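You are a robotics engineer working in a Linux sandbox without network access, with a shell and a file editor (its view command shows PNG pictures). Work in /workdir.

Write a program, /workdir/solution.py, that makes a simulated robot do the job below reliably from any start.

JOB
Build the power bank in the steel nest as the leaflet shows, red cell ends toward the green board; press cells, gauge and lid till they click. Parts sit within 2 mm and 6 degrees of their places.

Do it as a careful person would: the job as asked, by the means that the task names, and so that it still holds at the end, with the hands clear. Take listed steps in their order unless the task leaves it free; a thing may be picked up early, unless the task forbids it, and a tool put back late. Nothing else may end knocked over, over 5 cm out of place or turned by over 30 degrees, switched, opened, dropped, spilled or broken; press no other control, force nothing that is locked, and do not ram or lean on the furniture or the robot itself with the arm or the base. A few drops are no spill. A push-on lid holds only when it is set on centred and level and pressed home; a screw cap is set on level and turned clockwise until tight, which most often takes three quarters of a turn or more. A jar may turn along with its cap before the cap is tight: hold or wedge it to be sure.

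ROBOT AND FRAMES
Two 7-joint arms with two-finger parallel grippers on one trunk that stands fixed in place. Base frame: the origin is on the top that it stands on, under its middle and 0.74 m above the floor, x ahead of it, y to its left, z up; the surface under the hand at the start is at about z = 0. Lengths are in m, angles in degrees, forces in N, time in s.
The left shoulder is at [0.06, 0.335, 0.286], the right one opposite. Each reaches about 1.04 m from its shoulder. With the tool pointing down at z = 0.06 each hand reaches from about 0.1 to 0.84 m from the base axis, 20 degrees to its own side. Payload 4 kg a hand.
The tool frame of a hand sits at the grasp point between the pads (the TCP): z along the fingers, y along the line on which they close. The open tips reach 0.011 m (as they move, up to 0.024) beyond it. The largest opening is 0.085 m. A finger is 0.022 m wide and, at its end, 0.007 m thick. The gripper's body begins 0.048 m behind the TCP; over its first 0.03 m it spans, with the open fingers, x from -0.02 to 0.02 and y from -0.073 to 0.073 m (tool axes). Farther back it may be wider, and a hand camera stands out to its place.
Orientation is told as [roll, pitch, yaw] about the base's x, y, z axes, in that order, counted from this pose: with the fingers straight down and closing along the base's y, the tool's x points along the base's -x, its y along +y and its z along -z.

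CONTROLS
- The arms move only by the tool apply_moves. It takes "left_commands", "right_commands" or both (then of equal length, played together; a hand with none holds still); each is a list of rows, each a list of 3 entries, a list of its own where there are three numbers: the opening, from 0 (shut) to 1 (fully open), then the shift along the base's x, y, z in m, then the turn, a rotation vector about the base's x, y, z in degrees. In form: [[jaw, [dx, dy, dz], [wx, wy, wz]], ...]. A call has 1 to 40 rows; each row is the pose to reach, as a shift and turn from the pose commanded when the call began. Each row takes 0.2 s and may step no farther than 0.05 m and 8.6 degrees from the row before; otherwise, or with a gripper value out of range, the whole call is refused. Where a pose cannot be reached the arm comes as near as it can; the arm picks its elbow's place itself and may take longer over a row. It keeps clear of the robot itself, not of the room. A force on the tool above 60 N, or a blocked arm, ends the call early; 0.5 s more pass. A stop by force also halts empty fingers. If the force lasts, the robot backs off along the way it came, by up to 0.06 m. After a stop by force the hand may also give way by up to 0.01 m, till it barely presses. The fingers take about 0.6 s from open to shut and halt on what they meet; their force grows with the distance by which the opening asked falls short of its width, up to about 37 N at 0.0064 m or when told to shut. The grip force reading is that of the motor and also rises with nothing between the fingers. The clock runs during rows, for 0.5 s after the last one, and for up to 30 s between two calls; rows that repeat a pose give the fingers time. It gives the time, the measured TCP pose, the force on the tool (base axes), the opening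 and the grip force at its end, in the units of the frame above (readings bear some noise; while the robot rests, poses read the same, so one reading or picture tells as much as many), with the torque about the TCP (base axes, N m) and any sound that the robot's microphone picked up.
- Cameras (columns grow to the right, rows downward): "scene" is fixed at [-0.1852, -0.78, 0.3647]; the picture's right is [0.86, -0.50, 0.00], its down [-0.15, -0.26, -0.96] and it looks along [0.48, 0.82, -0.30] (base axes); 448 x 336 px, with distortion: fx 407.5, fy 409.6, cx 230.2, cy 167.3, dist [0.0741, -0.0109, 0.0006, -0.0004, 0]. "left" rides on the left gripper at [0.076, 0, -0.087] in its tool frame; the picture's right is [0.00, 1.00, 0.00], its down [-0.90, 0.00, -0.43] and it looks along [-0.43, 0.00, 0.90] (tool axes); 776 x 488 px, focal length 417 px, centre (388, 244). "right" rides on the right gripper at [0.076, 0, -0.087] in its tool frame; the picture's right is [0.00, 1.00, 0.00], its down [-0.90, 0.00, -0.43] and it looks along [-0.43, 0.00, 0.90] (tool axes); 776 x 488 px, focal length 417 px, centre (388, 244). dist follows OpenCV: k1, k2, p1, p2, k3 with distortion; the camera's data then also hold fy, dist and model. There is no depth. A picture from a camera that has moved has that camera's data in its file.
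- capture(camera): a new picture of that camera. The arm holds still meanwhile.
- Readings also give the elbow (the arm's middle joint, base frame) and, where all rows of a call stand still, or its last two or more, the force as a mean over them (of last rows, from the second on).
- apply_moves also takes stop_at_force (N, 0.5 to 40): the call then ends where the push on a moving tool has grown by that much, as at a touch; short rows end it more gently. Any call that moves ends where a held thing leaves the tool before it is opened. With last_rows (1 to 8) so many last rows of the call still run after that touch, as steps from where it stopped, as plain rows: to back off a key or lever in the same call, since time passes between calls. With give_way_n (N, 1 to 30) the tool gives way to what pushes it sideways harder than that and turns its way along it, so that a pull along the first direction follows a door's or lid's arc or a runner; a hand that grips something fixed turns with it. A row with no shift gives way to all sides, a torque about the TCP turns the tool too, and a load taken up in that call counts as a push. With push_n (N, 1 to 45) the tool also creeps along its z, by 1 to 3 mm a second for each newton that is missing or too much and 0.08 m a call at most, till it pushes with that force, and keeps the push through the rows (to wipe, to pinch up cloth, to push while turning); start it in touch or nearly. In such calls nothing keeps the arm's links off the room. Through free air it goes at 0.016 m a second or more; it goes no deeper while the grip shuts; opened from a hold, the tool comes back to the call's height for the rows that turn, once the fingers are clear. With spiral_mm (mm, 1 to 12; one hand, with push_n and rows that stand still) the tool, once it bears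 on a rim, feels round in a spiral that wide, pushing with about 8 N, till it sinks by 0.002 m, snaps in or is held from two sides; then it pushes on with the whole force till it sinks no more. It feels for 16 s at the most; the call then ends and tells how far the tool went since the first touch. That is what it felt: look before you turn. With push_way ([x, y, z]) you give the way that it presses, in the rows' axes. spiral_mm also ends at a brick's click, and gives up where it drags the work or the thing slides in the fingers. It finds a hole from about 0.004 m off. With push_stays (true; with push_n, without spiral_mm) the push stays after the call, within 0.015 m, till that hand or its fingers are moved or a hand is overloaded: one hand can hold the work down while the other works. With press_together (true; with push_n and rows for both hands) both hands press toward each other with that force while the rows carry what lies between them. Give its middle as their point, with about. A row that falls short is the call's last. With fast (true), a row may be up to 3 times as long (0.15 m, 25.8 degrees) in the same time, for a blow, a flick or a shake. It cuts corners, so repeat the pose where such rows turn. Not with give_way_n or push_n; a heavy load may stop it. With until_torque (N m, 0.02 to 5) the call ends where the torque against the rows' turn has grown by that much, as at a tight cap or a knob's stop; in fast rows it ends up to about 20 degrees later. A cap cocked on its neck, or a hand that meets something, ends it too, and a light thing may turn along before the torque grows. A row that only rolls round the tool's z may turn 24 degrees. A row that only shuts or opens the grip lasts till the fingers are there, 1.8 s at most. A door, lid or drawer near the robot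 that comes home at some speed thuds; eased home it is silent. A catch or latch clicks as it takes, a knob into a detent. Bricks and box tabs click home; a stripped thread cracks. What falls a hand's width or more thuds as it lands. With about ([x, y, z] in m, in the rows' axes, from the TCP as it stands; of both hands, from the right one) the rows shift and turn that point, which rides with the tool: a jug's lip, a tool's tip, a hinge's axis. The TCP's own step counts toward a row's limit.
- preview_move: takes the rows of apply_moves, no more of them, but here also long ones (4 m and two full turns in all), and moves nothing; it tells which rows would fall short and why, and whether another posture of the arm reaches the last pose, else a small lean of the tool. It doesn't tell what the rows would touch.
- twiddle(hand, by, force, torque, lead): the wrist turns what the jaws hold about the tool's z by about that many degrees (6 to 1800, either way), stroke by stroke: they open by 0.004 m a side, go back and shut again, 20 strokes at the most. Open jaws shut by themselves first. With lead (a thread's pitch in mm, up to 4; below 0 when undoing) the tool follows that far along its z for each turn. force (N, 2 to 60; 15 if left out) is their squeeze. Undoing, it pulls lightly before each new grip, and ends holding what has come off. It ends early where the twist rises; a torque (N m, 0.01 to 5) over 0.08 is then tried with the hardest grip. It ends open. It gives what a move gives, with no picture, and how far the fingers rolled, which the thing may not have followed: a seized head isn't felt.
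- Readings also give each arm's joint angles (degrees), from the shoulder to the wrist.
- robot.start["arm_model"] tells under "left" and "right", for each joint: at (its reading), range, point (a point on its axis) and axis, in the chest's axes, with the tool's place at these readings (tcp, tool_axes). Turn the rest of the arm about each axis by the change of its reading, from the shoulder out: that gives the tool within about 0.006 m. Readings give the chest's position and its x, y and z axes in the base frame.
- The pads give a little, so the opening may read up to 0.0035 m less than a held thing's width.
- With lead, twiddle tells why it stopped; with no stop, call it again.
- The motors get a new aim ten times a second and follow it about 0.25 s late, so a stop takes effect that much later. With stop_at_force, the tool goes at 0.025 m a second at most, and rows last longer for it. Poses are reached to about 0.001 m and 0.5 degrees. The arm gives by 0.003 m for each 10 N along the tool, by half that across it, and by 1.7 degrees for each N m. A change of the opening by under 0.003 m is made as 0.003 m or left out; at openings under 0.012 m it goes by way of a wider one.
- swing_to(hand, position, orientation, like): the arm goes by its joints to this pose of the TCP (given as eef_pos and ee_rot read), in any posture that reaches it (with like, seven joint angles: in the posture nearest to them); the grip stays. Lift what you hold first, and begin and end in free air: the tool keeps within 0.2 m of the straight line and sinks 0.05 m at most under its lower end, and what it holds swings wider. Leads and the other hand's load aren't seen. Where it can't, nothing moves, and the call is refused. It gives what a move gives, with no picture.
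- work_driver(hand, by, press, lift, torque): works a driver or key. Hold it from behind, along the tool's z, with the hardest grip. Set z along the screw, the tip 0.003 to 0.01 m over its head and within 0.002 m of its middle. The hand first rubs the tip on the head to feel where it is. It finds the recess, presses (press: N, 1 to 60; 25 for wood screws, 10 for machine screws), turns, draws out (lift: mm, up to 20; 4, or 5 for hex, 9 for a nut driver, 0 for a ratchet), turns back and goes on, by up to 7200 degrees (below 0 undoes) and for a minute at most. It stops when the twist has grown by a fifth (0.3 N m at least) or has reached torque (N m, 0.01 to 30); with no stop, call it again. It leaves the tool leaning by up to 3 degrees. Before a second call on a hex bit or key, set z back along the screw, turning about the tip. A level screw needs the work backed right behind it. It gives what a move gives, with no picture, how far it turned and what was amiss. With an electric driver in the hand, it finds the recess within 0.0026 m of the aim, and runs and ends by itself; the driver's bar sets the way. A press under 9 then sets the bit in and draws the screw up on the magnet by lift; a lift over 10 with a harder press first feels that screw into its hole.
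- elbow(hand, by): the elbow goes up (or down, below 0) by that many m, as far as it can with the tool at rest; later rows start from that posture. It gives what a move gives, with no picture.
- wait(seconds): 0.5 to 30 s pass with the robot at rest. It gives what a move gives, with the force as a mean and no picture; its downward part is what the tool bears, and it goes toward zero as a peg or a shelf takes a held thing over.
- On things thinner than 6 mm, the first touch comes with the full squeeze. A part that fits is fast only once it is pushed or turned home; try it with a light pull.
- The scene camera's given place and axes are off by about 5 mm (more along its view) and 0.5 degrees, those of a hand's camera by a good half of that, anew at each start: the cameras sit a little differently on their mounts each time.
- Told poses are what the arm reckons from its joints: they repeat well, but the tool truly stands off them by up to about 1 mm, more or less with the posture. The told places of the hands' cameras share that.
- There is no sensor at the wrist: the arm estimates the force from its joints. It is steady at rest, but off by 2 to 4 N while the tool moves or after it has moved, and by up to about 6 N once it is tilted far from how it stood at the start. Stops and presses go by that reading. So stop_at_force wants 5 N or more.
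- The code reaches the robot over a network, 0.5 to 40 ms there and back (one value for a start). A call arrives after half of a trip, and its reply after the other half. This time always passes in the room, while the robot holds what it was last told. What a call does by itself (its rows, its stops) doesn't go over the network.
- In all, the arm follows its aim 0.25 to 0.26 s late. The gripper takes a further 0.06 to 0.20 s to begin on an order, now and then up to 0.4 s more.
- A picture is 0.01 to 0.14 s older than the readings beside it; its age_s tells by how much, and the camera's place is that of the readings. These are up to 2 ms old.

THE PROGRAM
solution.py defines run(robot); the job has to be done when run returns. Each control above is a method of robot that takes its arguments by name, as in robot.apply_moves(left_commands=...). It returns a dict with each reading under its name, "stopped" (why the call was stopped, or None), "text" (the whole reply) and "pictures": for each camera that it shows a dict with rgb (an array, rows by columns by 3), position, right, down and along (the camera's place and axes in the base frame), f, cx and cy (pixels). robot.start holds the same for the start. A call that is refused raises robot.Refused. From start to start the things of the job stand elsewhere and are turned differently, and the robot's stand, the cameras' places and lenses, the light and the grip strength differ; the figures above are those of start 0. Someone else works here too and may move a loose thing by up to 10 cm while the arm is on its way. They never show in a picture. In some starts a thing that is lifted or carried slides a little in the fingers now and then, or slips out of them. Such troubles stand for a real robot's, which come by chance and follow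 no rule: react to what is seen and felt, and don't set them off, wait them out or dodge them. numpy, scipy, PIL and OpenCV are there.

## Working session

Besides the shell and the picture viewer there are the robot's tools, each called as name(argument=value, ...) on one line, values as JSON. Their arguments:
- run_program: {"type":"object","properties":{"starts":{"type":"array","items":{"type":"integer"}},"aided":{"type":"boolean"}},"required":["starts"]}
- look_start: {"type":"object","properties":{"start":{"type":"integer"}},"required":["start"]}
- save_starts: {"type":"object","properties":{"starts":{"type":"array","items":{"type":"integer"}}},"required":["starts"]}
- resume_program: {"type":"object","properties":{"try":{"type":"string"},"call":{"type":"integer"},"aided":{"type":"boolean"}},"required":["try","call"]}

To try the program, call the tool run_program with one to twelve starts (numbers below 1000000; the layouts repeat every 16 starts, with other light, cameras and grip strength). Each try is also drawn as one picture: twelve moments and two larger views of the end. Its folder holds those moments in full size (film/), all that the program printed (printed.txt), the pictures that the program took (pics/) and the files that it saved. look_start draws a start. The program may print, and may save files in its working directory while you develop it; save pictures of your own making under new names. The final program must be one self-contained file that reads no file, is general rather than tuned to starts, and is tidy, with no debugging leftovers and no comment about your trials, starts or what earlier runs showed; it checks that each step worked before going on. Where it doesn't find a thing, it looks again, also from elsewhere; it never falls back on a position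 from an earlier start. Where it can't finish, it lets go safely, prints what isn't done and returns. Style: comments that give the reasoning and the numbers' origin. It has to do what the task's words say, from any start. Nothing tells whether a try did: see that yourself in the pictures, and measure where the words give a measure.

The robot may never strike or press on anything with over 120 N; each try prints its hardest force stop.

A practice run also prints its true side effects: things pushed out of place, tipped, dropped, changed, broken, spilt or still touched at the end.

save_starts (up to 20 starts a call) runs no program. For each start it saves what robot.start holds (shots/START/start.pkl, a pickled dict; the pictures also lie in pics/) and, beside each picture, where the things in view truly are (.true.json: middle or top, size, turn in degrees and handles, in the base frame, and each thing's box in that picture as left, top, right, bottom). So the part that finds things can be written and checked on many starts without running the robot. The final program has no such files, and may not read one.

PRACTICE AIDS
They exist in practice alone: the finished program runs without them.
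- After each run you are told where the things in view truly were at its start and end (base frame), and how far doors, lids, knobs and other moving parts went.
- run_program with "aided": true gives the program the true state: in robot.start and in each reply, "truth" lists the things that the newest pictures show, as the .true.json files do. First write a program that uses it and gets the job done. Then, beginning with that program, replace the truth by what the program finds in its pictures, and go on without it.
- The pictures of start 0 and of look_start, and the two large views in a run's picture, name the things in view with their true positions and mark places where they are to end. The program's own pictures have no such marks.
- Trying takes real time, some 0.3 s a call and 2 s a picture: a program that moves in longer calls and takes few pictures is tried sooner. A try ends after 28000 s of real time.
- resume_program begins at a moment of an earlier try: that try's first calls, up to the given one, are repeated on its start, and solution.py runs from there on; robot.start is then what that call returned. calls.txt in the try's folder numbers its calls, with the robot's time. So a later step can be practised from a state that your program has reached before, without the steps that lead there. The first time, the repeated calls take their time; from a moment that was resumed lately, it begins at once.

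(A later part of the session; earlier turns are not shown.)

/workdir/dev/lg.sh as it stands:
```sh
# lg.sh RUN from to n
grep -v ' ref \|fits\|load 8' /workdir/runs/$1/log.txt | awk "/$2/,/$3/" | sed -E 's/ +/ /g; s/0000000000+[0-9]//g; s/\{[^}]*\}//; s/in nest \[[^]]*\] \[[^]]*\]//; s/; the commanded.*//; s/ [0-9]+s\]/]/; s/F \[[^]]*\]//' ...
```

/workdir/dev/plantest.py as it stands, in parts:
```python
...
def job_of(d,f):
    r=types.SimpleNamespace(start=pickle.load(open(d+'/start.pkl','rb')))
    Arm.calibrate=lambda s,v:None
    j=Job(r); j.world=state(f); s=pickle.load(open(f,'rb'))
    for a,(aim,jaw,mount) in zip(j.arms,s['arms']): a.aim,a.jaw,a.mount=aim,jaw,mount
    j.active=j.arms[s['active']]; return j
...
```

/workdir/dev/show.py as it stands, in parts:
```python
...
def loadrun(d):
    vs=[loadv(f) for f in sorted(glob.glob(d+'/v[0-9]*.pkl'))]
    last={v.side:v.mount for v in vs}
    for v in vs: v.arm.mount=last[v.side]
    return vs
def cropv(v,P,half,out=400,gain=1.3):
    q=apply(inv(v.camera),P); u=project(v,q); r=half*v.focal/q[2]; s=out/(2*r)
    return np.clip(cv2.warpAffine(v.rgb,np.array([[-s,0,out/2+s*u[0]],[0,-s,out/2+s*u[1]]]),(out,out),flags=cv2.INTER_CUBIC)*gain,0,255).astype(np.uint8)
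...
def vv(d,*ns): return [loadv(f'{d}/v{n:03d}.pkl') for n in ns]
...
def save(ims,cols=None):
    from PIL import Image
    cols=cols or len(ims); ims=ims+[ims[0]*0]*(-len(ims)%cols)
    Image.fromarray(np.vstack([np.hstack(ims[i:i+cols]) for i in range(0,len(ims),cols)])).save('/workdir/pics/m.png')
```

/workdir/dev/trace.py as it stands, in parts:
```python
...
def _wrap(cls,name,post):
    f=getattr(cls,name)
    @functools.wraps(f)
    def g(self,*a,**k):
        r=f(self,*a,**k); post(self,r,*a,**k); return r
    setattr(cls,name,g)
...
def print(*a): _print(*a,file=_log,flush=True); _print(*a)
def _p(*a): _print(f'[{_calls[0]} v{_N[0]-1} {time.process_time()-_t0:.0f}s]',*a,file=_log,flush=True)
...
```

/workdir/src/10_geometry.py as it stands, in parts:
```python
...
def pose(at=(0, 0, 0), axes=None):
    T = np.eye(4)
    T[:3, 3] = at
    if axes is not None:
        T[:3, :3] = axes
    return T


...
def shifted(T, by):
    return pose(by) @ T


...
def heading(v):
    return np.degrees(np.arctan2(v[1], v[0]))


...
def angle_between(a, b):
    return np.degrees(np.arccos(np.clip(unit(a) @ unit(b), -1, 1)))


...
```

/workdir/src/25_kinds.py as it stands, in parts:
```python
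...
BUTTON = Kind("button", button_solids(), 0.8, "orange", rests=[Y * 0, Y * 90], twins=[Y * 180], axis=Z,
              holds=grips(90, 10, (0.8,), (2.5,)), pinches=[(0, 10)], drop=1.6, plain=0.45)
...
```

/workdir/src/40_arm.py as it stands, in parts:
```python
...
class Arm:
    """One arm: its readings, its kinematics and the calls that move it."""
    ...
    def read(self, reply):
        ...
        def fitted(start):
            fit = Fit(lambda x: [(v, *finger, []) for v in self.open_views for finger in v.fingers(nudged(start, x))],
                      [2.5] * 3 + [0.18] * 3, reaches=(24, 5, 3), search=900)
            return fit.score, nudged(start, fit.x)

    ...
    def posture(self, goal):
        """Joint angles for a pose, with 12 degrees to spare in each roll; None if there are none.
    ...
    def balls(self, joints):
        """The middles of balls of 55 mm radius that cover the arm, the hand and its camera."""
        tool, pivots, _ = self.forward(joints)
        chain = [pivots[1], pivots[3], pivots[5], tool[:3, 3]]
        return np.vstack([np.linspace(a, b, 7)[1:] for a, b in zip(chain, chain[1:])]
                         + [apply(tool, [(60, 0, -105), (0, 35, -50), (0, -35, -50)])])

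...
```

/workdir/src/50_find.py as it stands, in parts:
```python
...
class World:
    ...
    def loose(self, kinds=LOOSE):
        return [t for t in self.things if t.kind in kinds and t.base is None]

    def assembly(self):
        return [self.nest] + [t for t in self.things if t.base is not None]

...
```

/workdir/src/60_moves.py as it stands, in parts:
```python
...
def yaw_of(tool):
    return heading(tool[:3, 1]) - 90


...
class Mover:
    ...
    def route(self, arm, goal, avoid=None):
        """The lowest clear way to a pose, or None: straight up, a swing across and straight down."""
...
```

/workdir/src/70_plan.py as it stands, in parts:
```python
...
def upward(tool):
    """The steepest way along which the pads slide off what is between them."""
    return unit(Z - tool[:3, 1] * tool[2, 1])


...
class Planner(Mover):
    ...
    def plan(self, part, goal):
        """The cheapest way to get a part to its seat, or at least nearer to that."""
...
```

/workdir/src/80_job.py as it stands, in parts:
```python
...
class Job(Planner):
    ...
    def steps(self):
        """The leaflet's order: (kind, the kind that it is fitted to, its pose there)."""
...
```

resume_program(try="028_start13", call=525, aided=true)

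```text
start 13: the program ran to its end; ended at 760 s after 9 calls; force stops 0; side effects: none; picture: runs/029_start13/film.png
truly, at the start (base frame, m): power bank shell middle [0.411, -0.064, 0.016], turned -90.0 degrees; black contact plate middle [0.464, -0.284, 0.009], turned 3.0 degrees; yellow contact plate middle [0.418, -0.23, 0.017], turned 115.0 degrees; red contact plate middle [0.41, -0.352, 0.006], turned 144.0 degrees; charger board middle [0.258, -0.229, 0.02], turned 0.0 degrees; push button middle [0.206, -0.348, 0.006], turned 24.0 degrees; round cell middle [0.434, 0.102, 0.017], turned 49.0 degrees; round cell middle [0.345, 0.139, 0.017], turned 11.0 degrees; round cell middle [0.289, 0.131, 0.017], turned 90.0 degrees; round cell middle [0.403, 0.219, 0.015], turned 103.0 degrees; charge gauge middle [0.288, -0.299, 0.02], turned -90.0 degrees; power bank lid middle [0.156, 0.08, 0.012], turned 106.0 degrees; power bank leaflet middle [0.58, -0.064, 0.133], turned -90.0 degrees; assembly nest middle [0.305, -0.064, 0.015], turned -90.0 degrees; battery job board middle [0.313, -0.064, 0.008], turned -90.0 degrees
truly, at the end (base frame, m): power bank shell middle [0.306, -0.064, 0.024], turned -90.0 degrees; black contact plate middle [0.306, 0.024, 0.026], turned -90.0 degrees; yellow contact plate middle [0.306, -0.046, 0.026], turned 90.0 degrees; red contact plate middle [0.213, -0.124, 0.01], turned -60.0 degrees; charger board middle [0.258, -0.229, 0.02], turned 0.0 degrees; push button middle [0.206, -0.348, 0.006], turned 24.0 degrees; round cell middle [0.434, 0.102, 0.017], turned 49.0 degrees; round cell middle [0.345, 0.139, 0.017], turned 11.0 degrees; round cell middle [0.289, 0.131, 0.017], turned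 90.0 degrees; round cell middle [0.403, 0.219, 0.015], turned 103.0 degrees; charge gauge middle [0.288, -0.299, 0.02], turned -90.0 degrees; power bank lid middle [0.156, 0.08, 0.012], turned 106.0 degrees; assembly nest middle [0.305, -0.064, 0.015], turned -90.0 degrees; battery job board middle [0.313, -0.064, 0.008], turned -90.0 degrees; power bank leaflet middle [0.58, -0.064, 0.133], turned -90.0 degrees
[ 47.   59.2  -1.5  67.1 -36.2  95.5 -37.3] [[   0.6   -0.    -0.8  219.6]
 [  -0.    -1.     0.  -124. ]
 [  -0.8   -0.    -0.6  137. ]
 [   0.     0.     0.     1. ]] [-12.8  -5.3   2.9  81.6   0.4 103.7   0.8] 331.41841172737537 100.81549740408406
ok [ 47.   58.5  -1.6  67.1 -36.2  96.2 -37.8] [-0.7 -0.  -1.6  0.1  1.  -0.5 -0.7]
ok [ 47.   58.5  -1.6  67.  -36.2  96.2 -37.8] [-0.7 -0.  -1.6 -0.   1.  -0.5 -0.7]
ok [ 47.   58.5  -1.6  67.  -36.2  96.2 -37.8] [-0.7 -0.  -1.6 -0.   1.  -0.5 -0.7]
ok [ 46.9  56.7  -1.8  66.4 -36.3  98.  -39.4] [-0.8  0.  -1.8 -0.1  1.1 -0.5 -0.9]
ok [ 47.5  54.3  -0.6  65.4 -37.4 101.  -40.9] [-0.2 -0.  -0.6 -0.   0.4 -0.2 -0.3]
ok [ 47.4  53.6  -0.7  64.9 -37.5 102.  -41.8] [-0.3 -0.  -0.7 -0.1  0.4 -0.1 -0.4]
ok [ 47.4  56.8  -0.8  66.4 -37.   98.4 -38.9] [-0.3  0.1 -0.8 -0.1  0.4 -0.1 -0.4]
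ok [ 47.3  58.6  -0.9  66.9 -36.7  96.5 -37.5] [-0.4  0.1 -0.9 -0.1  0.5 -0.2 -0.4]
```

```bash
cd /workdir; bash dev/lg.sh 026_start9 '== black' 'get at' 14; bash dev/lg.sh 026_start10 '== red' 'DONE' 30 | grep -v 'lower\|last look'; cat >> dev/trace.py <<'E'
_swing=Arm.swing
def swing(self,goal,joints):
    before=self.joints; z0=self.aim[:3,3]
    try: _swing(self,goal,joints)
    except Trouble as t:
        if 'refused' in str(t): _p('!! refused',self.side,before.round(),joints.round(),z0.round(),goal[:3,3].round(),'other',[a.joints.round() for a in ARMS if a is not self][0])
        raise
    if np.abs(self.joints-joints).max()>15: _p('!! posture',self.side,self.joints.round(),joints.round())
Arm.swing=swing
ARMS=[]; _wrap(Arm,'__init__',lambda s,*a:ARMS.append(s))
E
cat > /tmp/a.py <<'E'
exec(open('/workdir/dev/plantest.py').read())
d='runs/026_start9'; f=sorted(glob.glob(d+'/state*.pkl'))[-1]; j=job_of(d,f)
for a in j.arms: a.joints=a.posture(a.aim); print(a.side,a.aim[:3,3],a.joints)
for v in loadrun(d)[8:18]:
    a=j.arms[v.side=='right']; print(v.side,v.tool[:3,3],round(yaw_of(v.tool)),a.posture(v.tool))
E
OMP_NUM_THREADS=1 python3 /tmp/a.py
```

```text
[71 v15] ===== black plate
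[77 v17] seen black plate at [373.1 -11.4 9.8]  right true-est [-0.1 0.4 0.2] yaw -173.0 tilt 90
[77 v17] plan right w 44.7 pen 30.5 open 58.7 yaw -162 tilt 0 stage [393.73 -84.48 9.79]
[80 v18] last look 0.66 [-0.41 0.37 0.35 -0.09 0.71 -0.02]
[88 v18] lower ()  short -0.27  open 59.3 
[90 v18] picked 45.199999999999996 -0.5
[94 v19] load 30 0.75 [ 0.11 0.07 -0.06 0.28 0.31 -0.21] 0.34 true-est [0.5 0.6 0.2] yaw -133.0 tilt 90
[99 v19] lower ()  short 0.25  open 45.199999999999996 
[104 v19] lower ()  short 5.35  open 45.199999999999996 
[113 v21] seen black plate at [393.8 -84.7 10.1]  right true-est [ 0.2 -0.3 -0.1] yaw 147.0 tilt 90
[113 v21] plan right w 44.7 pen 9.1 open 58.7 yaw -180 tilt 61 stage [233.75 -64.33 16.3 ]
black plate: a move was refused (it found no way there; nothing moved)
[122 v23] seen black plate at [393.7 -84.8 9.9]  right true-est [ 0.3 -0.2 0.1] yaw 147.0 tilt 90
[122 v23] plan left w 44.7 pen 9.5 open 58.7 yaw -180 tilt 55 stage [233.75 -64.33 16.06]
[163 v26] ===== red plate
[169 v28] seen red plate at [ 361.4 -350.7 6.6]  right true-est [-0.4 -0.3 -0.6] yaw -90.0 tilt 97
[169 v28] plan right w 44.7 pen 10.2 open 58.7 yaw 36 tilt 42 stage [392.91 -4.1 18.56]
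red plate: stopped in row 2 (right hand): the held thing left the tool
[188 v31] seen red plate at [ 360.6 -349.6 6.9]  right true-est [ 0.4 0.6 -0.9] yaw -90.0 tilt 99
[188 v31] plan right w 44.7 pen 6.6 open 58.7 yaw -133 tilt 40 stage [392.91 -4.1 16.6 ]
[202 v32] picked 44.0 -1.1
red plate: a move was refused (it found no way there; nothing moved)
red plate: stopped (right hand): the held thing left the tool
[213 v35] seen red plate at [ 341.9 -302. 10.6]  right true-est [ 0.1 0. -0.6] yaw -38.0 tilt 90
[213 v35] plan right w 44.7 pen 19.8 open 58.7 yaw 31 tilt 45 stage [392.85 -64.1 16.71]
[226 v36] picked 44.0 29.4
red plate: a move was refused (it found no way there; nothing moved)
[231 v37] load 30 0.68 [-0.03 -0. 0.23 -0.2 3.9 0.24] 0.28 true-est [ 0. -0.3 0.3] yaw -90.0 tilt 0
[235 v38] load 30 0.67 [-0.21 -0.09 0.13 0.17 4.46 0.27] 0.29 true-est [ 0. -0. 0.6] yaw 0.0 tilt 0
[254 v40] seen red plate at [393.1 -44.2 17.1]  right true-est [-0.1 0.2 -0.1] yaw 0.0 tilt 0
[254 v40] plan right w 3 pen 0 open 17 yaw 90 tilt 0 stage None
[267 v41] picked 3.2 2.0
[271 v42] load 30 0.47 [-0.77 -0.2 1.2 0.09 -1.33 0.11] 1.54 true-est [ 1.3 -0.4 -0.4] yaw -90.0 tilt 2
left [251.61 144.18 470.  ] [ 43.76  -5.22   0.    81.48  -0.03 103.8   91.21]
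right [349.86 -67.03 168.77] [ 42.04  20.82   0.   108.89  -0.    50.24  47.78]
right [428.3 -33.9 161.4] -180 [ 38.71  30.52   0.    93.83   0.09  55.71 -38.84]
right [431.3 -78.6  69.5] -90 [ 34.01  36.66   0.   104.36   0.13  39.04  55.52]
right [475.3 -81.6 160.3] -90 [30.86 31.91  0.   91.53  0.2  56.67 58.65]
right [386.  -81.3 160.8] -90 [ 37.29  23.7    0.   106.01   0.2   50.42  52.2 ]
right [ 423.7 -107.4   69.6] -90 [ 31.19  34.66   0.   108.88  -0.29  36.35  58.67]
right [381.4 -63.9  48.4] -90 [ 39.4   36.47   0.   111.43  -0.15  32.04  50.85]
right [259.9 -67.1 168.8] -90 [ 52.55  13.93   0.   119.45   0.03  46.48  37.15]
right [349.8 -66.9 168.4] -90 [ 42.05  20.8    0.   109.01  -0.01  50.04  47.68]
right [308.  -10.7 118.7] -90 [ 52.    27.13   0.   110.52   0.03  42.21  37.71]
right [217.6 -10.5 118.6] -90 [ 63.57  22.47   0.   119.27   0.08  38.13  26.09]
```

```bash
cd /workdir; bash dev/lg.sh 026_start10 '== button' 'Stopped' 12;  bash dev/lg.sh 026_start9 'plan left w 44.7' 'get at' 12; cat > /tmp/a.py <<'E'
exec(open('/workdir/dev/plantest.py').read())
d='runs/026_start10'; f=sorted(glob.glob(d+'/state*.pkl'))[-1]; j=job_of(d,f)
for a in j.arms: a.joints=a.posture(a.aim)
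K=BUTTON; part=j.world.loose([K])[0]; part.T=pose((162,-303,6.0)); fitted={t.kind:t for t in j.world.assembly()}
kind,base,seat=[s for s in j.steps() if s[0] is K][0]; goal=fitted[base].T@seat
for k in range(4):
    try: p=j.plan(part,goal)
    except Trouble as e: print(e); break
    T=p.lying@p.grip.tool; G=shifted(T,upward(T)*38); r=j.route(p.arm,G); idle=j.arms[p.arm is j.arms[0]]
    print(p.arm.side,round(yaw_of(T)),round(angle_between(T[:3,2],-Z)),round(heading(-T[:3,2])),r is not None, r and cdist(r.balls,idle.balls(idle.joints)[:2]).min(), cdist(p.arm.balls(p.arm.posture(G)),idle.balls(idle.joints)[:2]).min())
    p.arm.shunned.append(G)
import re
d='runs/026_start9'; n=int(re.findall(r' v(\d+) \d+s\] seen black',open(d+'/log.txt').read())[2]); print(n)
save([cropv(v,np.array([260,-51,19]),50,450,1.3) for v in vv(d,n-1,n)])
E
OMP_NUM_THREADS=1 python3 /tmp/a.py
```

```text
[606 v90] ===== button
[612 v92] seen button at [ 161.5 -303.4 6.3]  left true-est [ 0.5 0.4 -0.3] yaw -44.0 tilt 0
[612 v92] plan left w 10 pen 2.6 open 24 yaw -180 tilt 22 stage [392.85 -64.1 14.35]
button: the left arm has no clear way
[618 v94] seen button at [ 161.6 -303.4 6.3]  left true-est [ 0.4 0.4 -0.3] yaw -44.0 tilt 0
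button: the fingers can't get at the button
[624 v96] seen button at [ 161.6 -303.6 6.1]  left true-est [ 0.4 0.6 -0.1] yaw -44.0 tilt 0
[624 v96] plan left w 10 pen 2.6 open 24 yaw -185 tilt 22 stage [392.85 -64.1 14.08]
button: the left arm has no clear way
[630 v98] seen button at [ 161.5 -303.4 6.2]  left true-est [ 0.5 0.4 -0.2] yaw -44.0 tilt 0
button: the fingers can't get at the button
[636 v100] seen button at [ 161.5 -303.3 6.5]  left true-est [ 0.5 0.3 -0.5] yaw -44.0 tilt 0
[122 v23] plan left w 44.7 pen 9.5 open 58.7 yaw -180 tilt 55 stage [233.75 -64.33 16.06]
[127 v24] last look 0.58 [ 0.53 -1.03 0.21 -0.03 -0.16 0.11]
[135 v24] lower ()  short -0.01  open 58.5 
[137 v24] picked 45.199999999999996 -0.6
black plate: stopped (left hand): the held thing left the tool
[151 v28] seen black plate at [261.1 -51.8 19.5]  left true-est [-1.1 0.8 -0.5] yaw -23.0 tilt 87
black plate: the fingers can't get at the black plate
left -180 22 0 True 212.87839741479186 212.87839741479186
the fingers can't get at the button
23
```

```bash
cd /workdir; cat > /tmp/a.py <<'E'
exec(open('/workdir/dev/show.py').read())
save([cropv(v,np.array([260,-51,19]),55,400,1.4) for v in vv('runs/026_start9',27,28)])
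E
OMP_NUM_THREADS=1 python3 /tmp/a.py && echo ok; sed -n '/^def nest_solids/,/^def charger/p' src/20_models.py; sed -n '/^def rounded/,/^def circle/p' src/10_geometry.py
```

```text
ok
def nest_solids():
    end = np.vstack([box((95.4, 103.4), (3.35, 25.35), (8, 11.5)), box((96.9, 103.4), (3.35, 25.35), (13,))])
    side = np.vstack([box((81.4, 103.4), (25.35, 33.35), (8, 11.5)), box((81.4, 103.4), (26.85, 33.35), (13,))])
    return [(prism(rounded(110.3, 40.3, 5), 0, 8), "steel")] + [
        (block * [*s, 1], "black") for s in SIGNS for block in (end, side)]


def lid_solids():
    outline = rounded(95, 25, 5)
    return [(loft((outline, 0), (outline, 10.9), (rounded(94.7, 24.7, 4.7), 11.9)), "white"),
            (paint(circle(5.9, (66.5, 12.3)), 11.9), "black"), (paint(rounded(4.7, 8.75, 0, (66.5, -7)), 11.9), "black")]


def charger_solids():
def rounded(half_x, half_y, radius=0.0, at=(0, 0), pieces=4):
    """The outline of a rectangle with round corners; a circle where all three sizes agree."""
    points = []
    for k, (sx, sy) in enumerate([(1, 1), (-1, 1), (-1, -1), (1, -1)]):
        for a in np.radians(90 * k + np.linspace(0, 90, pieces + 1 if radius else 1)):
            points.append([at[0] + sx * (half_x - radius) + radius * np.cos(a),
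                           at[1] + sy * (half_y - radius) + radius * np.sin(a)])
    return np.array(points)


def circle(radius, at=(0, 0), corners=24):
```

```bash
cd /workdir; wc -l src/*.py; cat dev/mk.sh dev/ed.py; cat src/10_geometry.py src/20_models.py
```

```text
  175 src/10_geometry.py
  138 src/20_models.py
  117 src/25_kinds.py
  170 src/30_fit.py
  202 src/40_arm.py
  324 src/50_find.py
  192 src/60_moves.py
  167 src/70_plan.py
  259 src/80_job.py
 1744 total
cd /workdir; n=$1; shift
(for f in src/*.py; do b=$(basename $f); [ ${b:0:2} -le $n ] && cat $f; done; [ $# -gt 0 ] && echo 'import pickle' && cat "$@") > solution.py; python3 -m py_compile solution.py && wc -l solution.py
def sub(f,a,b):
    import glob
    f=glob.glob(f'/workdir/src/{f}_*.py')[0] if isinstance(f,int) else f
    s=open(f).read(); assert s.count(a)==1,(f,a,s.count(a)); open(f,'w').write(s.replace(a,b))
def between(f,a,b,new):
    import glob
    f=glob.glob(f'/workdir/src/{f}_*.py')[0]
    s=open(f).read(); i=s.index(a); j=len(s) if b is None else s.index(b,i+1); open(f,'w').write(s[:i]+new+s[j:])
import itertools

import cv2
import numpy as np
from scipy.ndimage import gaussian_filter1d, maximum_filter1d
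from scipy.spatial import ConvexHull, cKDTree
from scipy.spatial.distance import cdist
from scipy.spatial.transform import Rotation

# ------------------------------------------------------------------ geometry
# Lengths are in mm and angles in degrees; a pose is a 4 x 4 matrix.

X, Y, Z = np.eye(3)


def pose(at=(0, 0, 0), axes=None):
    T = np.eye(4)
    T[:3, 3] = at
    if axes is not None:
        T[:3, :3] = axes
    return T


def turn(vector):
    """The pose that turns about the origin by a rotation vector."""
    return pose(axes=cv2.Rodrigues(np.radians(np.asarray(vector, float)))[0])


def turn_of(T):
    return Rotation.from_matrix(T[:3, :3]).as_rotvec(degrees=True)


def inv(T):
    return pose(-T[:3, :3].T @ T[:3, 3], T[:3, :3].T)


def apply(T, points):
    return np.asarray(points, float) @ T[:3, :3].T + T[:3, 3]


def nudged(T, change):
    """T shifted by change[:3] and turned about its own origin by change[3:], in its parent's axes."""
    return pose(T[:3, 3] + change[:3], turn(change[3:])[:3, :3] @ T[:3, :3])


def change_between(A, B):
    """The change for which nudged(A, change) is B."""
    return np.r_[B[:3, 3] - A[:3, 3], turn_of(B @ inv(A))]


def shifted(T, by):
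    return pose(by) @ T


def norm(v):
    return np.linalg.norm(v, axis=-1)


def unit(v):
    return v / np.maximum(norm(v), 1e-9)[..., None]


def heading(v):
    return np.degrees(np.arctan2(v[1], v[0]))


def wrapped(angle):
    return (angle + 180) % 360 - 180


def angle_between(a, b):
    return np.degrees(np.arccos(np.clip(unit(a) @ unit(b), -1, 1)))


def rounded(half_x, half_y, radius=0.0, at=(0, 0), pieces=4):
    """The outline of a rectangle with round corners; a circle where all three sizes agree."""
    points = []
    for k, (sx, sy) in enumerate([(1, 1), (-1, 1), (-1, -1), (1, -1)]):
        for a in np.radians(90 * k + np.linspace(0, 90, pieces + 1 if radius else 1)):
            points.append([at[0] + sx * (half_x - radius) + radius * np.cos(a),
                           at[1] + sy * (half_y - radius) + radius * np.sin(a)])
    return np.array(points)


def circle(radius, at=(0, 0), corners=24):
    a = np.arange(corners) * 2 * np.pi / corners
    return np.c_[np.cos(a), np.sin(a)] * radius + at


def loft(*layers):
    """The corners of a convex solid from its (outline, height) layers."""
    return np.vstack([np.c_[outline, np.full(len(outline), z)] for outline, z in layers])


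def prism(outline, low, high):
    return loft((outline, low), (outline, high))


def box(xs, ys, zs):
    return np.array(list(itertools.product(xs, ys, zs)), float)


def wall(outer, inner, low, high):
    """A ring between two outlines, cut into convex pieces."""
    return [prism(np.array([outer[k - 1], outer[k], inner[k], inner[k - 1]]), low, high)
            for k in range(len(outer))]


class Model:
    """A thing as a union of coloured convex solids, with sample points along their edges."""

    def __init__(self, solids, step=1.0):
        """solids: (corners, colour name) or (corners, colour name, False) if its edges aren't to be matched."""
        self.solids = [np.asarray(s[0], float) for s in solids]
        self.colours = np.array([COLOURS[s[1]] for s in solids], float)
        planes, self.first, samples = [], [], []
        for corners, solid in zip(self.solids, solids):
            hull = ConvexHull(corners)
            self.first.append(sum(len(p) for p in planes))
            planes.append(hull.equations[np.unique(hull.equations.round(4) + 0.0, axis=0, return_index=True)[1]])
            if len(solid) == 2:
                samples += self._samples(corners, hull, step)
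        self.planes = np.vstack(planes).astype(np.float32)
        self.owner = np.repeat(np.arange(len(solids)), [len(p) for p in planes])
        everything = np.vstack(self.solids)
        self.corners = everything[ConvexHull(everything).vertices]
        self.low, self.high = everything.min(0), everything.max(0)
        if samples:
            # The two rims of a paint-thin solid coincide: the upper one is enough.
            columns = [np.array(c) for c in zip(*sorted(samples, key=lambda sample: -sample[0][2]))]
            keep = np.unique((columns[0] * 4 + 0.37).round(), axis=0, return_index=True)[1]
            self.points, self.tangents, self.faces, self.spans = [c[keep] for c in columns]
            self.probes = np.vstack([self.points, everything])  # the points that are tested for overlap

    @staticmethod
    def _samples(corners, hull, step):
        found = []
        for f, neighbours in enumerate(hull.neighbors):
            for k, g in enumerate(neighbours):
                faces = hull.equations[[f, g], :3]
                i, j = np.delete(hull.simplices[f], k)
                length = norm(corners[j] - corners[i])
                if g > f and faces[0] @ faces[1] < 0.9999 and length > 0.4:
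                    count = max(1, round(length / step))
                    for s in (np.arange(count) + 0.5) / count:
                        found.append((corners[i] * (1 - s) + corners[j] * s, (corners[j] - corners[i]) / length,
                                      faces, length / count))
        return found

    def cast(self, origin, rays):
        """Where rays from one point first meet the thing: the distance in ray lengths and the face."""
        depth, face = np.full(len(rays), np.inf), np.zeros(len(rays), int)
        with np.errstate(divide="ignore", invalid="ignore"):
            a, b = (self.low - 0.1 - origin) / rays, (self.high + 0.1 - origin) / rays
            near = np.flatnonzero(np.minimum(a, b).max(1) < np.maximum(a, b).min(1))
            slope = rays[near].astype(np.float32) @ self.planes[:, :3].T
            t = -(self.planes[:, :3] @ origin + self.planes[:, 3]).astype(np.float32) / slope
        if len(near):
            enter = np.where(slope < 0, t, -np.inf)
            inside = np.maximum.reduceat(enter, self.first, axis=1)
            outside = np.minimum.reduceat(np.where(slope < 0, np.inf, t), self.first, axis=1)
            inside[~(inside < outside) | (outside < 0)] = np.inf
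            solid = inside.argmin(1)
            depth[near] = inside.min(1)
            face[near] = ((enter == inside.min(1)[:, None]) & (self.owner == solid[:, None])).argmax(1)
        return depth, face

    def depth_inside(self, points):
        """How deep each point lies in the thing; below 0, at least that far outside."""
        result = -np.maximum(self.low - points, points - self.high).max(1)
        near = np.flatnonzero(result > -12)
        if len(near):
            height = points[near].astype(np.float32) @ self.planes[:, :3].T + self.planes[:, 3]
            result[near] = -np.maximum.reduceat(height, self.first, axis=1).min(1)
        return result


# -------------------------------------------------------------------- models
# All sizes were measured by fitting these shapes to close pictures from several sides; they are
# good to about 0.1 mm. The long axis of the shell is x, with +x at the charger board's end.

# Typical RGB values; only their ratios matter. "hand" hides things without having edges to match.
COLOURS = dict(ground=(100, 100, 98), steel=(125, 120, 112), white=(190, 188, 176), black=(35, 35, 35),
               red=(165, 40, 35), yellow=(185, 145, 28), orange=(210, 105, 30), blue=(42, 95, 165),
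               green=(35, 95, 45), pink=(190, 130, 135), metal=(170, 166, 156), bar=(150, 172, 188),
               tin=(100, 100, 100), slate=(60, 62, 64), pad=(85, 85, 85), hand=(0, 0, 0))

SLOTS = dict(black=-87.95, yellow=-17.58, red=52.78)  # x of the plates' slots, in the leaflet's order
LANE = 11.0  # y of the cells' axes
FLOOR, RIM = 2.0, 11.5  # heights in the shell
BOARD_TOP = 8.0
CELL_RADIUS = 9.06
PLATE_HALF_HEIGHT = 8.45
BUTTON_HALF_HEIGHT = 5.95
RING_AT, SOCKET_AT = (-7.5, 12.33), (-7.5, -6.95)  # on the charger board
SIGNS = list(itertools.product((-1, 1), repeat=2))


def paint(outline, z):
    return prism(outline, z - 0.003, z + 0.003)


def chamfered(xs, ys, low, high, by):
    return np.vstack([box(xs, ys, (low, high - by)), box((xs[0] + by, xs[1] - by), (ys[0] + by, ys[1] - by), (high,))])


def shell_solids():
    outline = rounded(95, 25, 5)
    white = wall(outline, rounded(93, 23, 3), 1.9, RIM) + [loft((rounded(94, 24, 4), 0), (outline, 1.9))]
    gap = 1.78  # half of a slot's width
    for xs in ((SLOTS["black"] + gap, SLOTS["yellow"] - gap), (SLOTS["yellow"] + gap, SLOTS["red"] - gap),
               (SLOTS["red"] + gap, 57.5)):
        white += [chamfered(xs, ys, FLOOR, 11.2, 1) for ys in ((-1.54, 1.54), (20.45, 23.5), (-23.5, -20.45))]
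    for side in (-1, 1):
        pin = (84, side * 18.2)
        white += [prism(circle(2.7, (x, side * 18.2), 12), FLOOR, 11.7) for x in (63.1, 84)]
        white.append(loft((circle(1.45, pin, 12), 11.7), (circle(1.45, pin, 12), 15.5), (circle(0.5, pin, 12), 16.5)))
        white.append(chamfered(sorted((side * 89.9, side * 93)), (-5, 5), FLOOR, 13.5, 0.8))
    solids = [(s, "white") for s in white] + [(prism(rounded(94, 24, 5), 0.1, FLOOR), "white", False)]
    solids += [(paint(rounded(3.5, 23, 0, (x, 0)), FLOOR), colour) for colour, x in SLOTS.items()]
    for y in (-LANE, LANE):
        solids += [(paint(rounded(4, 1.05, 0, (x, y)), FLOOR), "black") for x in (-77.7, -7.4)]
        solids += [(paint(rounded(*half, 0, (x, y)), FLOOR), "red")
                   for x in (-27.8, 42.6) for half in ((4, 1.05), (1.05, 4))]
    return solids


def nest_solids():
    end = np.vstack([box((95.4, 103.4), (3.35, 25.35), (8, 11.5)), box((96.9, 103.4), (3.35, 25.35), (13,))])
    side = np.vstack([box((81.4, 103.4), (25.35, 33.35), (8, 11.5)), box((81.4, 103.4), (26.85, 33.35), (13,))])
    return [(prism(rounded(110.3, 40.3, 5), 0, 8), "steel")] + [
        (block * [*s, 1], "black") for s in SIGNS for block in (end, side)]


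def lid_solids():
    outline = rounded(95, 25, 5)
    return [(loft((outline, 0), (outline, 10.9), (rounded(94.7, 24.7, 4.7), 11.9)), "white"),
            (paint(circle(5.9, (66.5, 12.3)), 11.9), "black"), (paint(rounded(4.7, 8.75, 0, (66.5, -7)), 11.9), "black")]


def charger_solids():
    solids = [(prism(rounded(15.45, 20.95, 1.5, pieces=2), 0, 1.6), "green")]
    for side in (-1, 1):
        solids += [(box((2, 15.3), (side * 0.55, side * 14.83), (1.6, 7.85)), "metal"),
                   (paint(circle(1.73, (10, side * 18.2), 12), 1.6), "tin")]
    black = wall(circle(6.9, RING_AT, 16), circle(5.54, RING_AT, 16), 1.6, 4.4)
    black += wall(rounded(7.9, 11.85, 0, SOCKET_AT), rounded(6.36, 10.35, 0, SOCKET_AT), 1.6, 3.05)
    return solids + [(s, "black") for s in black]


def gauge_solids():
    return [(prism(rounded(6, 10, 0.8, pieces=1), 0, 8), "black")] + [
        (paint(rounded(3.32, 1.13, 0, (0, y)), 8), "bar") for y in (-6, -2, 2, 6)]


def button_solids():
    h = BUTTON_HALF_HEIGHT
    return [(loft((circle(3.55), -h), (circle(5), 1.1 - h), (circle(5), h - 1.1), (circle(3.55), h)), "orange")]


def plate_solids(colour):
    h, face, rim = PLATE_HALF_HEIGHT, rounded(1.5, 22.35), rounded(0.8, 21.65)
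    return [(loft((rim, -h), (face, 0.7 - h), (face, h - 0.7), (rim, h)), colour)] + [
        (loft(*[(rounded(half, 4.1, 0, (0, y)), z) for half, z in ((1.5, -5.6), (2.3, -2.8), (2.3, 2.8), (1.5, 5.6))]),
         "tin") for y in (-LANE, LANE)]


def cell_solids():
    body, end = circle(CELL_RADIUS, corners=32), circle(CELL_RADIUS - 0.66, corners=32)
    return [(loft((end, -32.5), (body, -31.84), (body, 21.3))[:, [2, 0, 1]], "blue"),
            (loft((body, 21.3), (body, 31.84), (end, 32.5))[:, [2, 0, 1]], "red")]


def board_solids():
    """The job board with its holders; x is to the right and y toward the leaflet."""
    holders = [(8, 4, 4.5, (x, y + side)) for x in (-219, -171) for y in (-84, -24, 36, 96) for side in (-10, 10)]
    holders += [(12.5, 14, 9, (x, y)) for x in (150, 195, 240) for y in (57.3, 98.7)]
    holders += [(28, 18, 8, (165, -55)), (8, 16, 8, (235, -25))]
    return [(prism(rounded(270, 145, 4, pieces=2), 0, BOARD_TOP), "slate")] + [
        (prism(rounded(a / 2, b / 2, 0, at), BOARD_TOP, BOARD_TOP + h), "pink") for a, b, h, at in holders]


# One finger: y is 0 at the pad's face and z is 0 at its tip. Behind the pad come its links.
PAD = np.array([(-11, -37.46), (-11, -3.86), (-9.58, -1.43), (-7.28, 0),
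                (7.28, 0), (9.58, -1.43), (11, -3.86), (11, -37.46)])
PAD_SOLIDS = [(prism(PAD, 0.13, 1.61)[:, [0, 2, 1]], "black"), (prism(PAD, 1.61, 7.63)[:, [0, 2, 1]], "pad")]
LINKS = [np.vstack([box((-7.5, 7.5), (7.5, 13.5), (-7,)), box((-8, 8), (7.5, 17), (-30,))]),
         np.vstack([box((-19, 19), (4, 24), (-39, -60)), box((-19, 19), (10, 20), (-34,)),
                    box((-10, 10), (38,), (-50, -60))])]
FINGER = Model(PAD_SOLIDS + [(link, "hand", False) for link in LINKS])  # as the camera sees it
FINGER_BULK = Model([(prism(PAD, 0.13, 7.63)[:, [0, 2, 1]], "pad")] + [(link, "hand") for link in LINKS], 1.5)
FULLY_OPEN = 85.3
FINGERS_DOWN = np.diag([-1.0, 1.0, -1.0])  # the tool's axes at the orientation [0, 0, 0]
# The camera in the tool frame, from the task's figures; its columns are right, down and along.
CAMERA_MOUNT = pose((76.31, -0.08, -87.07), np.array([(0, 1, 0), (-0.90254, 0, -0.4306), (-0.4306, 0, 0.90254)]).T)
# The gripper's body (the task's figures, then generously), the wrist and the camera's housing.
HAND_BULK = Model([(corners, "hand") for corners in (
    box((-20, 20), (-73, 73), (-48, -78)), prism(rounded(40, 62, 25, pieces=2), -78, -140),
    prism(circle(50, corners=12), -140, -350), apply(CAMERA_MOUNT, box((-24, 24), (-24, 24), (2, -28))),
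    box((30, 85), (-24, 24), (-100, -150)))], 8)


def tip_reach(opening):
    """How far the tips stand beyond the TCP: 11 mm when open, more as their 57.5 mm links swing in."""
    return np.sqrt(57.5 ** 2 - (37 - (FULLY_OPEN - opening) / 2) ** 2) - 33


def finger_poses(opening):
    return [turn(Z * a) @ pose((0, opening / 2, tip_reach(opening))) for a in (0, 180)]


def hand_bulk(tool, opening):
    return [(FINGER_BULK, tool @ T) for T in finger_poses(opening)] + [(HAND_BULK, tool)]
```

```bash
cd /workdir; cat src/25_kinds.py
```

```text
# --------------------------------------------------------------------- parts

class Grip:
    """A hold on a part: the tool's pose in the part's frame and the width between the pads."""

    def __init__(self, tips, yaw, width, tilt=0.0, penalty=0.0):
        """tips is the point midway between the fingertips; at yaw 0 they close along the part's y."""
        self.tool = pose(tips) @ turn(Z * yaw) @ turn(Y * tilt) @ pose(Z * tip_reach(width), FINGERS_DOWN)
        self.width, self.penalty = width, penalty


def grips(yaw, width, heights, offsets=(0,), tilts=(0,)):
    """Holds from above with the camera on either side. Later heights, offsets and tilts are second choices."""
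    along = apply(turn(Z * yaw), X)
    return [Grip(along * offset + Z * height, yaw + side, width, tilt, 2 * i + (j + 1) // 2 * 2 + 4 * (k > 0))
            for i, height in enumerate(heights) for j, offset in enumerate(offsets)
            for k, tilt in enumerate(tilts) for side in (0, 180)]


class Kind:
    """A sort of thing: its shape, how it shows and lies, and how it is handled.

    colour: that of the patch by which it is found.
    rests: the turns in which it can lie; the first is the right way up.
    twins, axis: the turns that leave it the same; any turn about the axis does.
    holds: the grips with which it is fitted; pinches: (yaw, width) of those that can turn it over.
    drop: how far above its seat it may be let go and still be led there by slot, pins or rim.
    fall: the same for the bare board, without its toppling.
    top: the point on it that is pressed; clicks: whether it has a catch.
    plain: the share of its edges that it shows at least where it lies in the open.
    """

    def __init__(self, name, solids, step=1.0, colour=None, rests=((0, 0, 0),), twins=(), axis=None,
                 holds=(), pinches=(), drop=1.0, fall=11.0, top=None, clicks=False, plain=0.5, count=1):
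        self.name, self.model, self.colour = name, Model(solids, step), colour
        self.patch = np.vstack([s[0] for s in solids if s[1] == colour] or [self.model.corners])
        self.patch = self.patch[ConvexHull(self.patch).vertices]
        self.rests, self.twins = [turn(r) for r in rests], [np.eye(4)] + [turn(t) for t in twins]
        self.axis, self.holds, self.pinches = axis, holds, pinches
        self.drop, self.fall, self.top, self.clicks, self.plain, self.count = drop, fall, top, clicks, plain, count

    def alike(self, T):
        """The poses that put the part in the same place as T."""
        poses = []
        for P in (T @ twin for twin in self.twins):
            up, side = P[2, :3], X if self.axis is Z else Z
            if self.axis is None:
                poses.append(P)
            elif abs(up @ self.axis) > 0.8:
                poses += [P @ turn(self.axis * a) for a in range(0, 360, 15)]
            else:  # rolled by more than 16 degrees, a grip would put one finger on the floor
                level = np.degrees(np.arctan2(np.cross(side, up) @ self.axis, side @ up))
                poses += [P @ turn(self.axis * (level + a)) for a in (0, -8, 8, -16, 16)]
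        return poses

    def difference(self, A, B):
        """The distance and the least angle between two poses of the part."""
        turns = [inv(A) @ B @ twin for twin in self.twins]
        angles = [norm(turn_of(T)) if self.axis is None else angle_between(self.axis, T[:3, :3] @ self.axis)
                  for T in turns]
        return norm(A[:3, 3] - B[:3, 3]), min(angles)


# Tip heights: the pads ride up off a part unless they cover about 4 mm of it, and they have to
# stay above the rim, the ribs and the parts that are already in. The shell and the lid are taken
# low down, a cell 2 mm under its axis, the charger board by its edges, which stand out over its
# pedestal. The gauge's pads go between the USB sockets and the red plate, so 1.35 mm off its middle.
SHELL = Kind("shell", shell_solids(), 2, "white", holds=grips(0, 50, (2.5, 5), (0, -20, 20, -45, 45), (0, -8, 8)),
             top=(0, 0, 11.2))
LID = Kind("lid", lid_solids(), 2, "white", holds=grips(0, 50, (2.5, 4, 5.5), (0, -20, 20, -45, 45, -60, 60)),
           drop=3.0, top=(0, 0, 11.9), clicks=True)
PLATES = {colour: Kind(colour + " plate", plate_solids(colour), 1, colour,
                       rests=[Y * a for a in (0, 90, 62)] + [X * 90], twins=[X * 180, Y * 180, Z * 180],
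                       holds=grips(90, 3, (2.5, 3.8), (0, -4, 4, -12, 12)), pinches=[(0, 44.7), (90, 3)],
                       drop=3.5, fall=0, top=(0, 0, PLATE_HALF_HEIGHT)) for colour in SLOTS}
CELL = Kind("cell", cell_solids(), 1.5, "blue", rests=[Y * a for a in (0, 90, -90)], axis=X,
            holds=grips(0, 2 * CELL_RADIUS, (-2.2,), (0, -10, 10), (0, -10, 10)), pinches=[(0, 2 * CELL_RADIUS)],
            drop=13.0, top=(0, 0, CELL_RADIUS), clicks=True, count=4)
CHARGER = Kind("charger board", charger_solids(), 1, "green", rests=[Y * a for a in (0, 90, 180)],
               holds=grips(0, 29.66, (2.2,), (11.5,)) + grips(0, 41.9, (-2.4,), (0, 3)), pinches=[(0, 41.9)],
               drop=3.3, top=(6, 0, 7.85), plain=0.35)
GAUGE = Kind("gauge", gauge_solids(), 0.8, "black", rests=[Y * a for a in (0, 90, 180)] + [X * 90], twins=[Z * 180],
             holds=grips(0, 20, (3.2,), (-1.35,)), pinches=[(0, 20), (90, 12)], drop=2.8, top=(0, 0, 8), clicks=True)
BUTTON = Kind("button", button_solids(), 0.8, "orange", rests=[Y * 0, Y * 90], twins=[Y * 180], axis=Z,
              holds=grips(90, 10, (0.8,), (2.5,)), pinches=[(0, 10)], drop=1.6, plain=0.45)
LOOSE = [SHELL, LID, CELL, CHARGER, PLATES["red"], PLATES["yellow"], BUTTON, PLATES["black"], GAUGE]

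NEST = Kind("nest", nest_solids(), 2, twins=[Z * 180])
BOARD = Kind("job board", board_solids(), 3)
TABLE = Kind("table", [(box((-900, 900), (-600, 420), (-30, 0)), "ground")], 500)  # in the board's frame
# The leaflet's sheet leans back by 30 degrees from its front edge; the hands keep out of all that is under it.
SHEET = Kind("sheet", [(apply(pose(Z * 6.3) @ turn(X * 60), box((-210, 210), (0, 300), (-4, 0))), "white")], 6)
LEAFLET = Kind("leaflet", [(np.vstack([box((-214, 214), (-1, 230), (0, 6.3)), box((-214, 214), (149, 230), (268,))]),
                            "hand")], 8)
# In the base frame: the arms' columns (50 mm, and the 22 mm that the robot keeps from them), and the
# post between them with its foot and its bracket.
STAND = Kind("stand", [(prism(circle(72, (60, y), 12), 0, 360), "hand") for y in (-335, 335)]
             + [(prism(circle(52, corners=12), 0, 88), "hand"), (box((-60, 75), (-27, 27), (86, 110)), "hand"),
                (box((-60, 25), (-25, 25), (110, 700)), "hand")], 8)


class Thing:
    def __init__(self, kind, T):
        self.kind, self.T = kind, T
        self.base = self.seat = None  # what it has been fitted to, and its proper pose there
        self.credit = 0.0  # how well it was seen, less what has gone wrong with it
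        self.laid = False  # whether the robot has put it there, and so knows which way round it is

    @property
    def body(self):
        return self.kind.model, self.T

    @property
    def corners(self):
        return apply(self.T, self.kind.model.corners)
```

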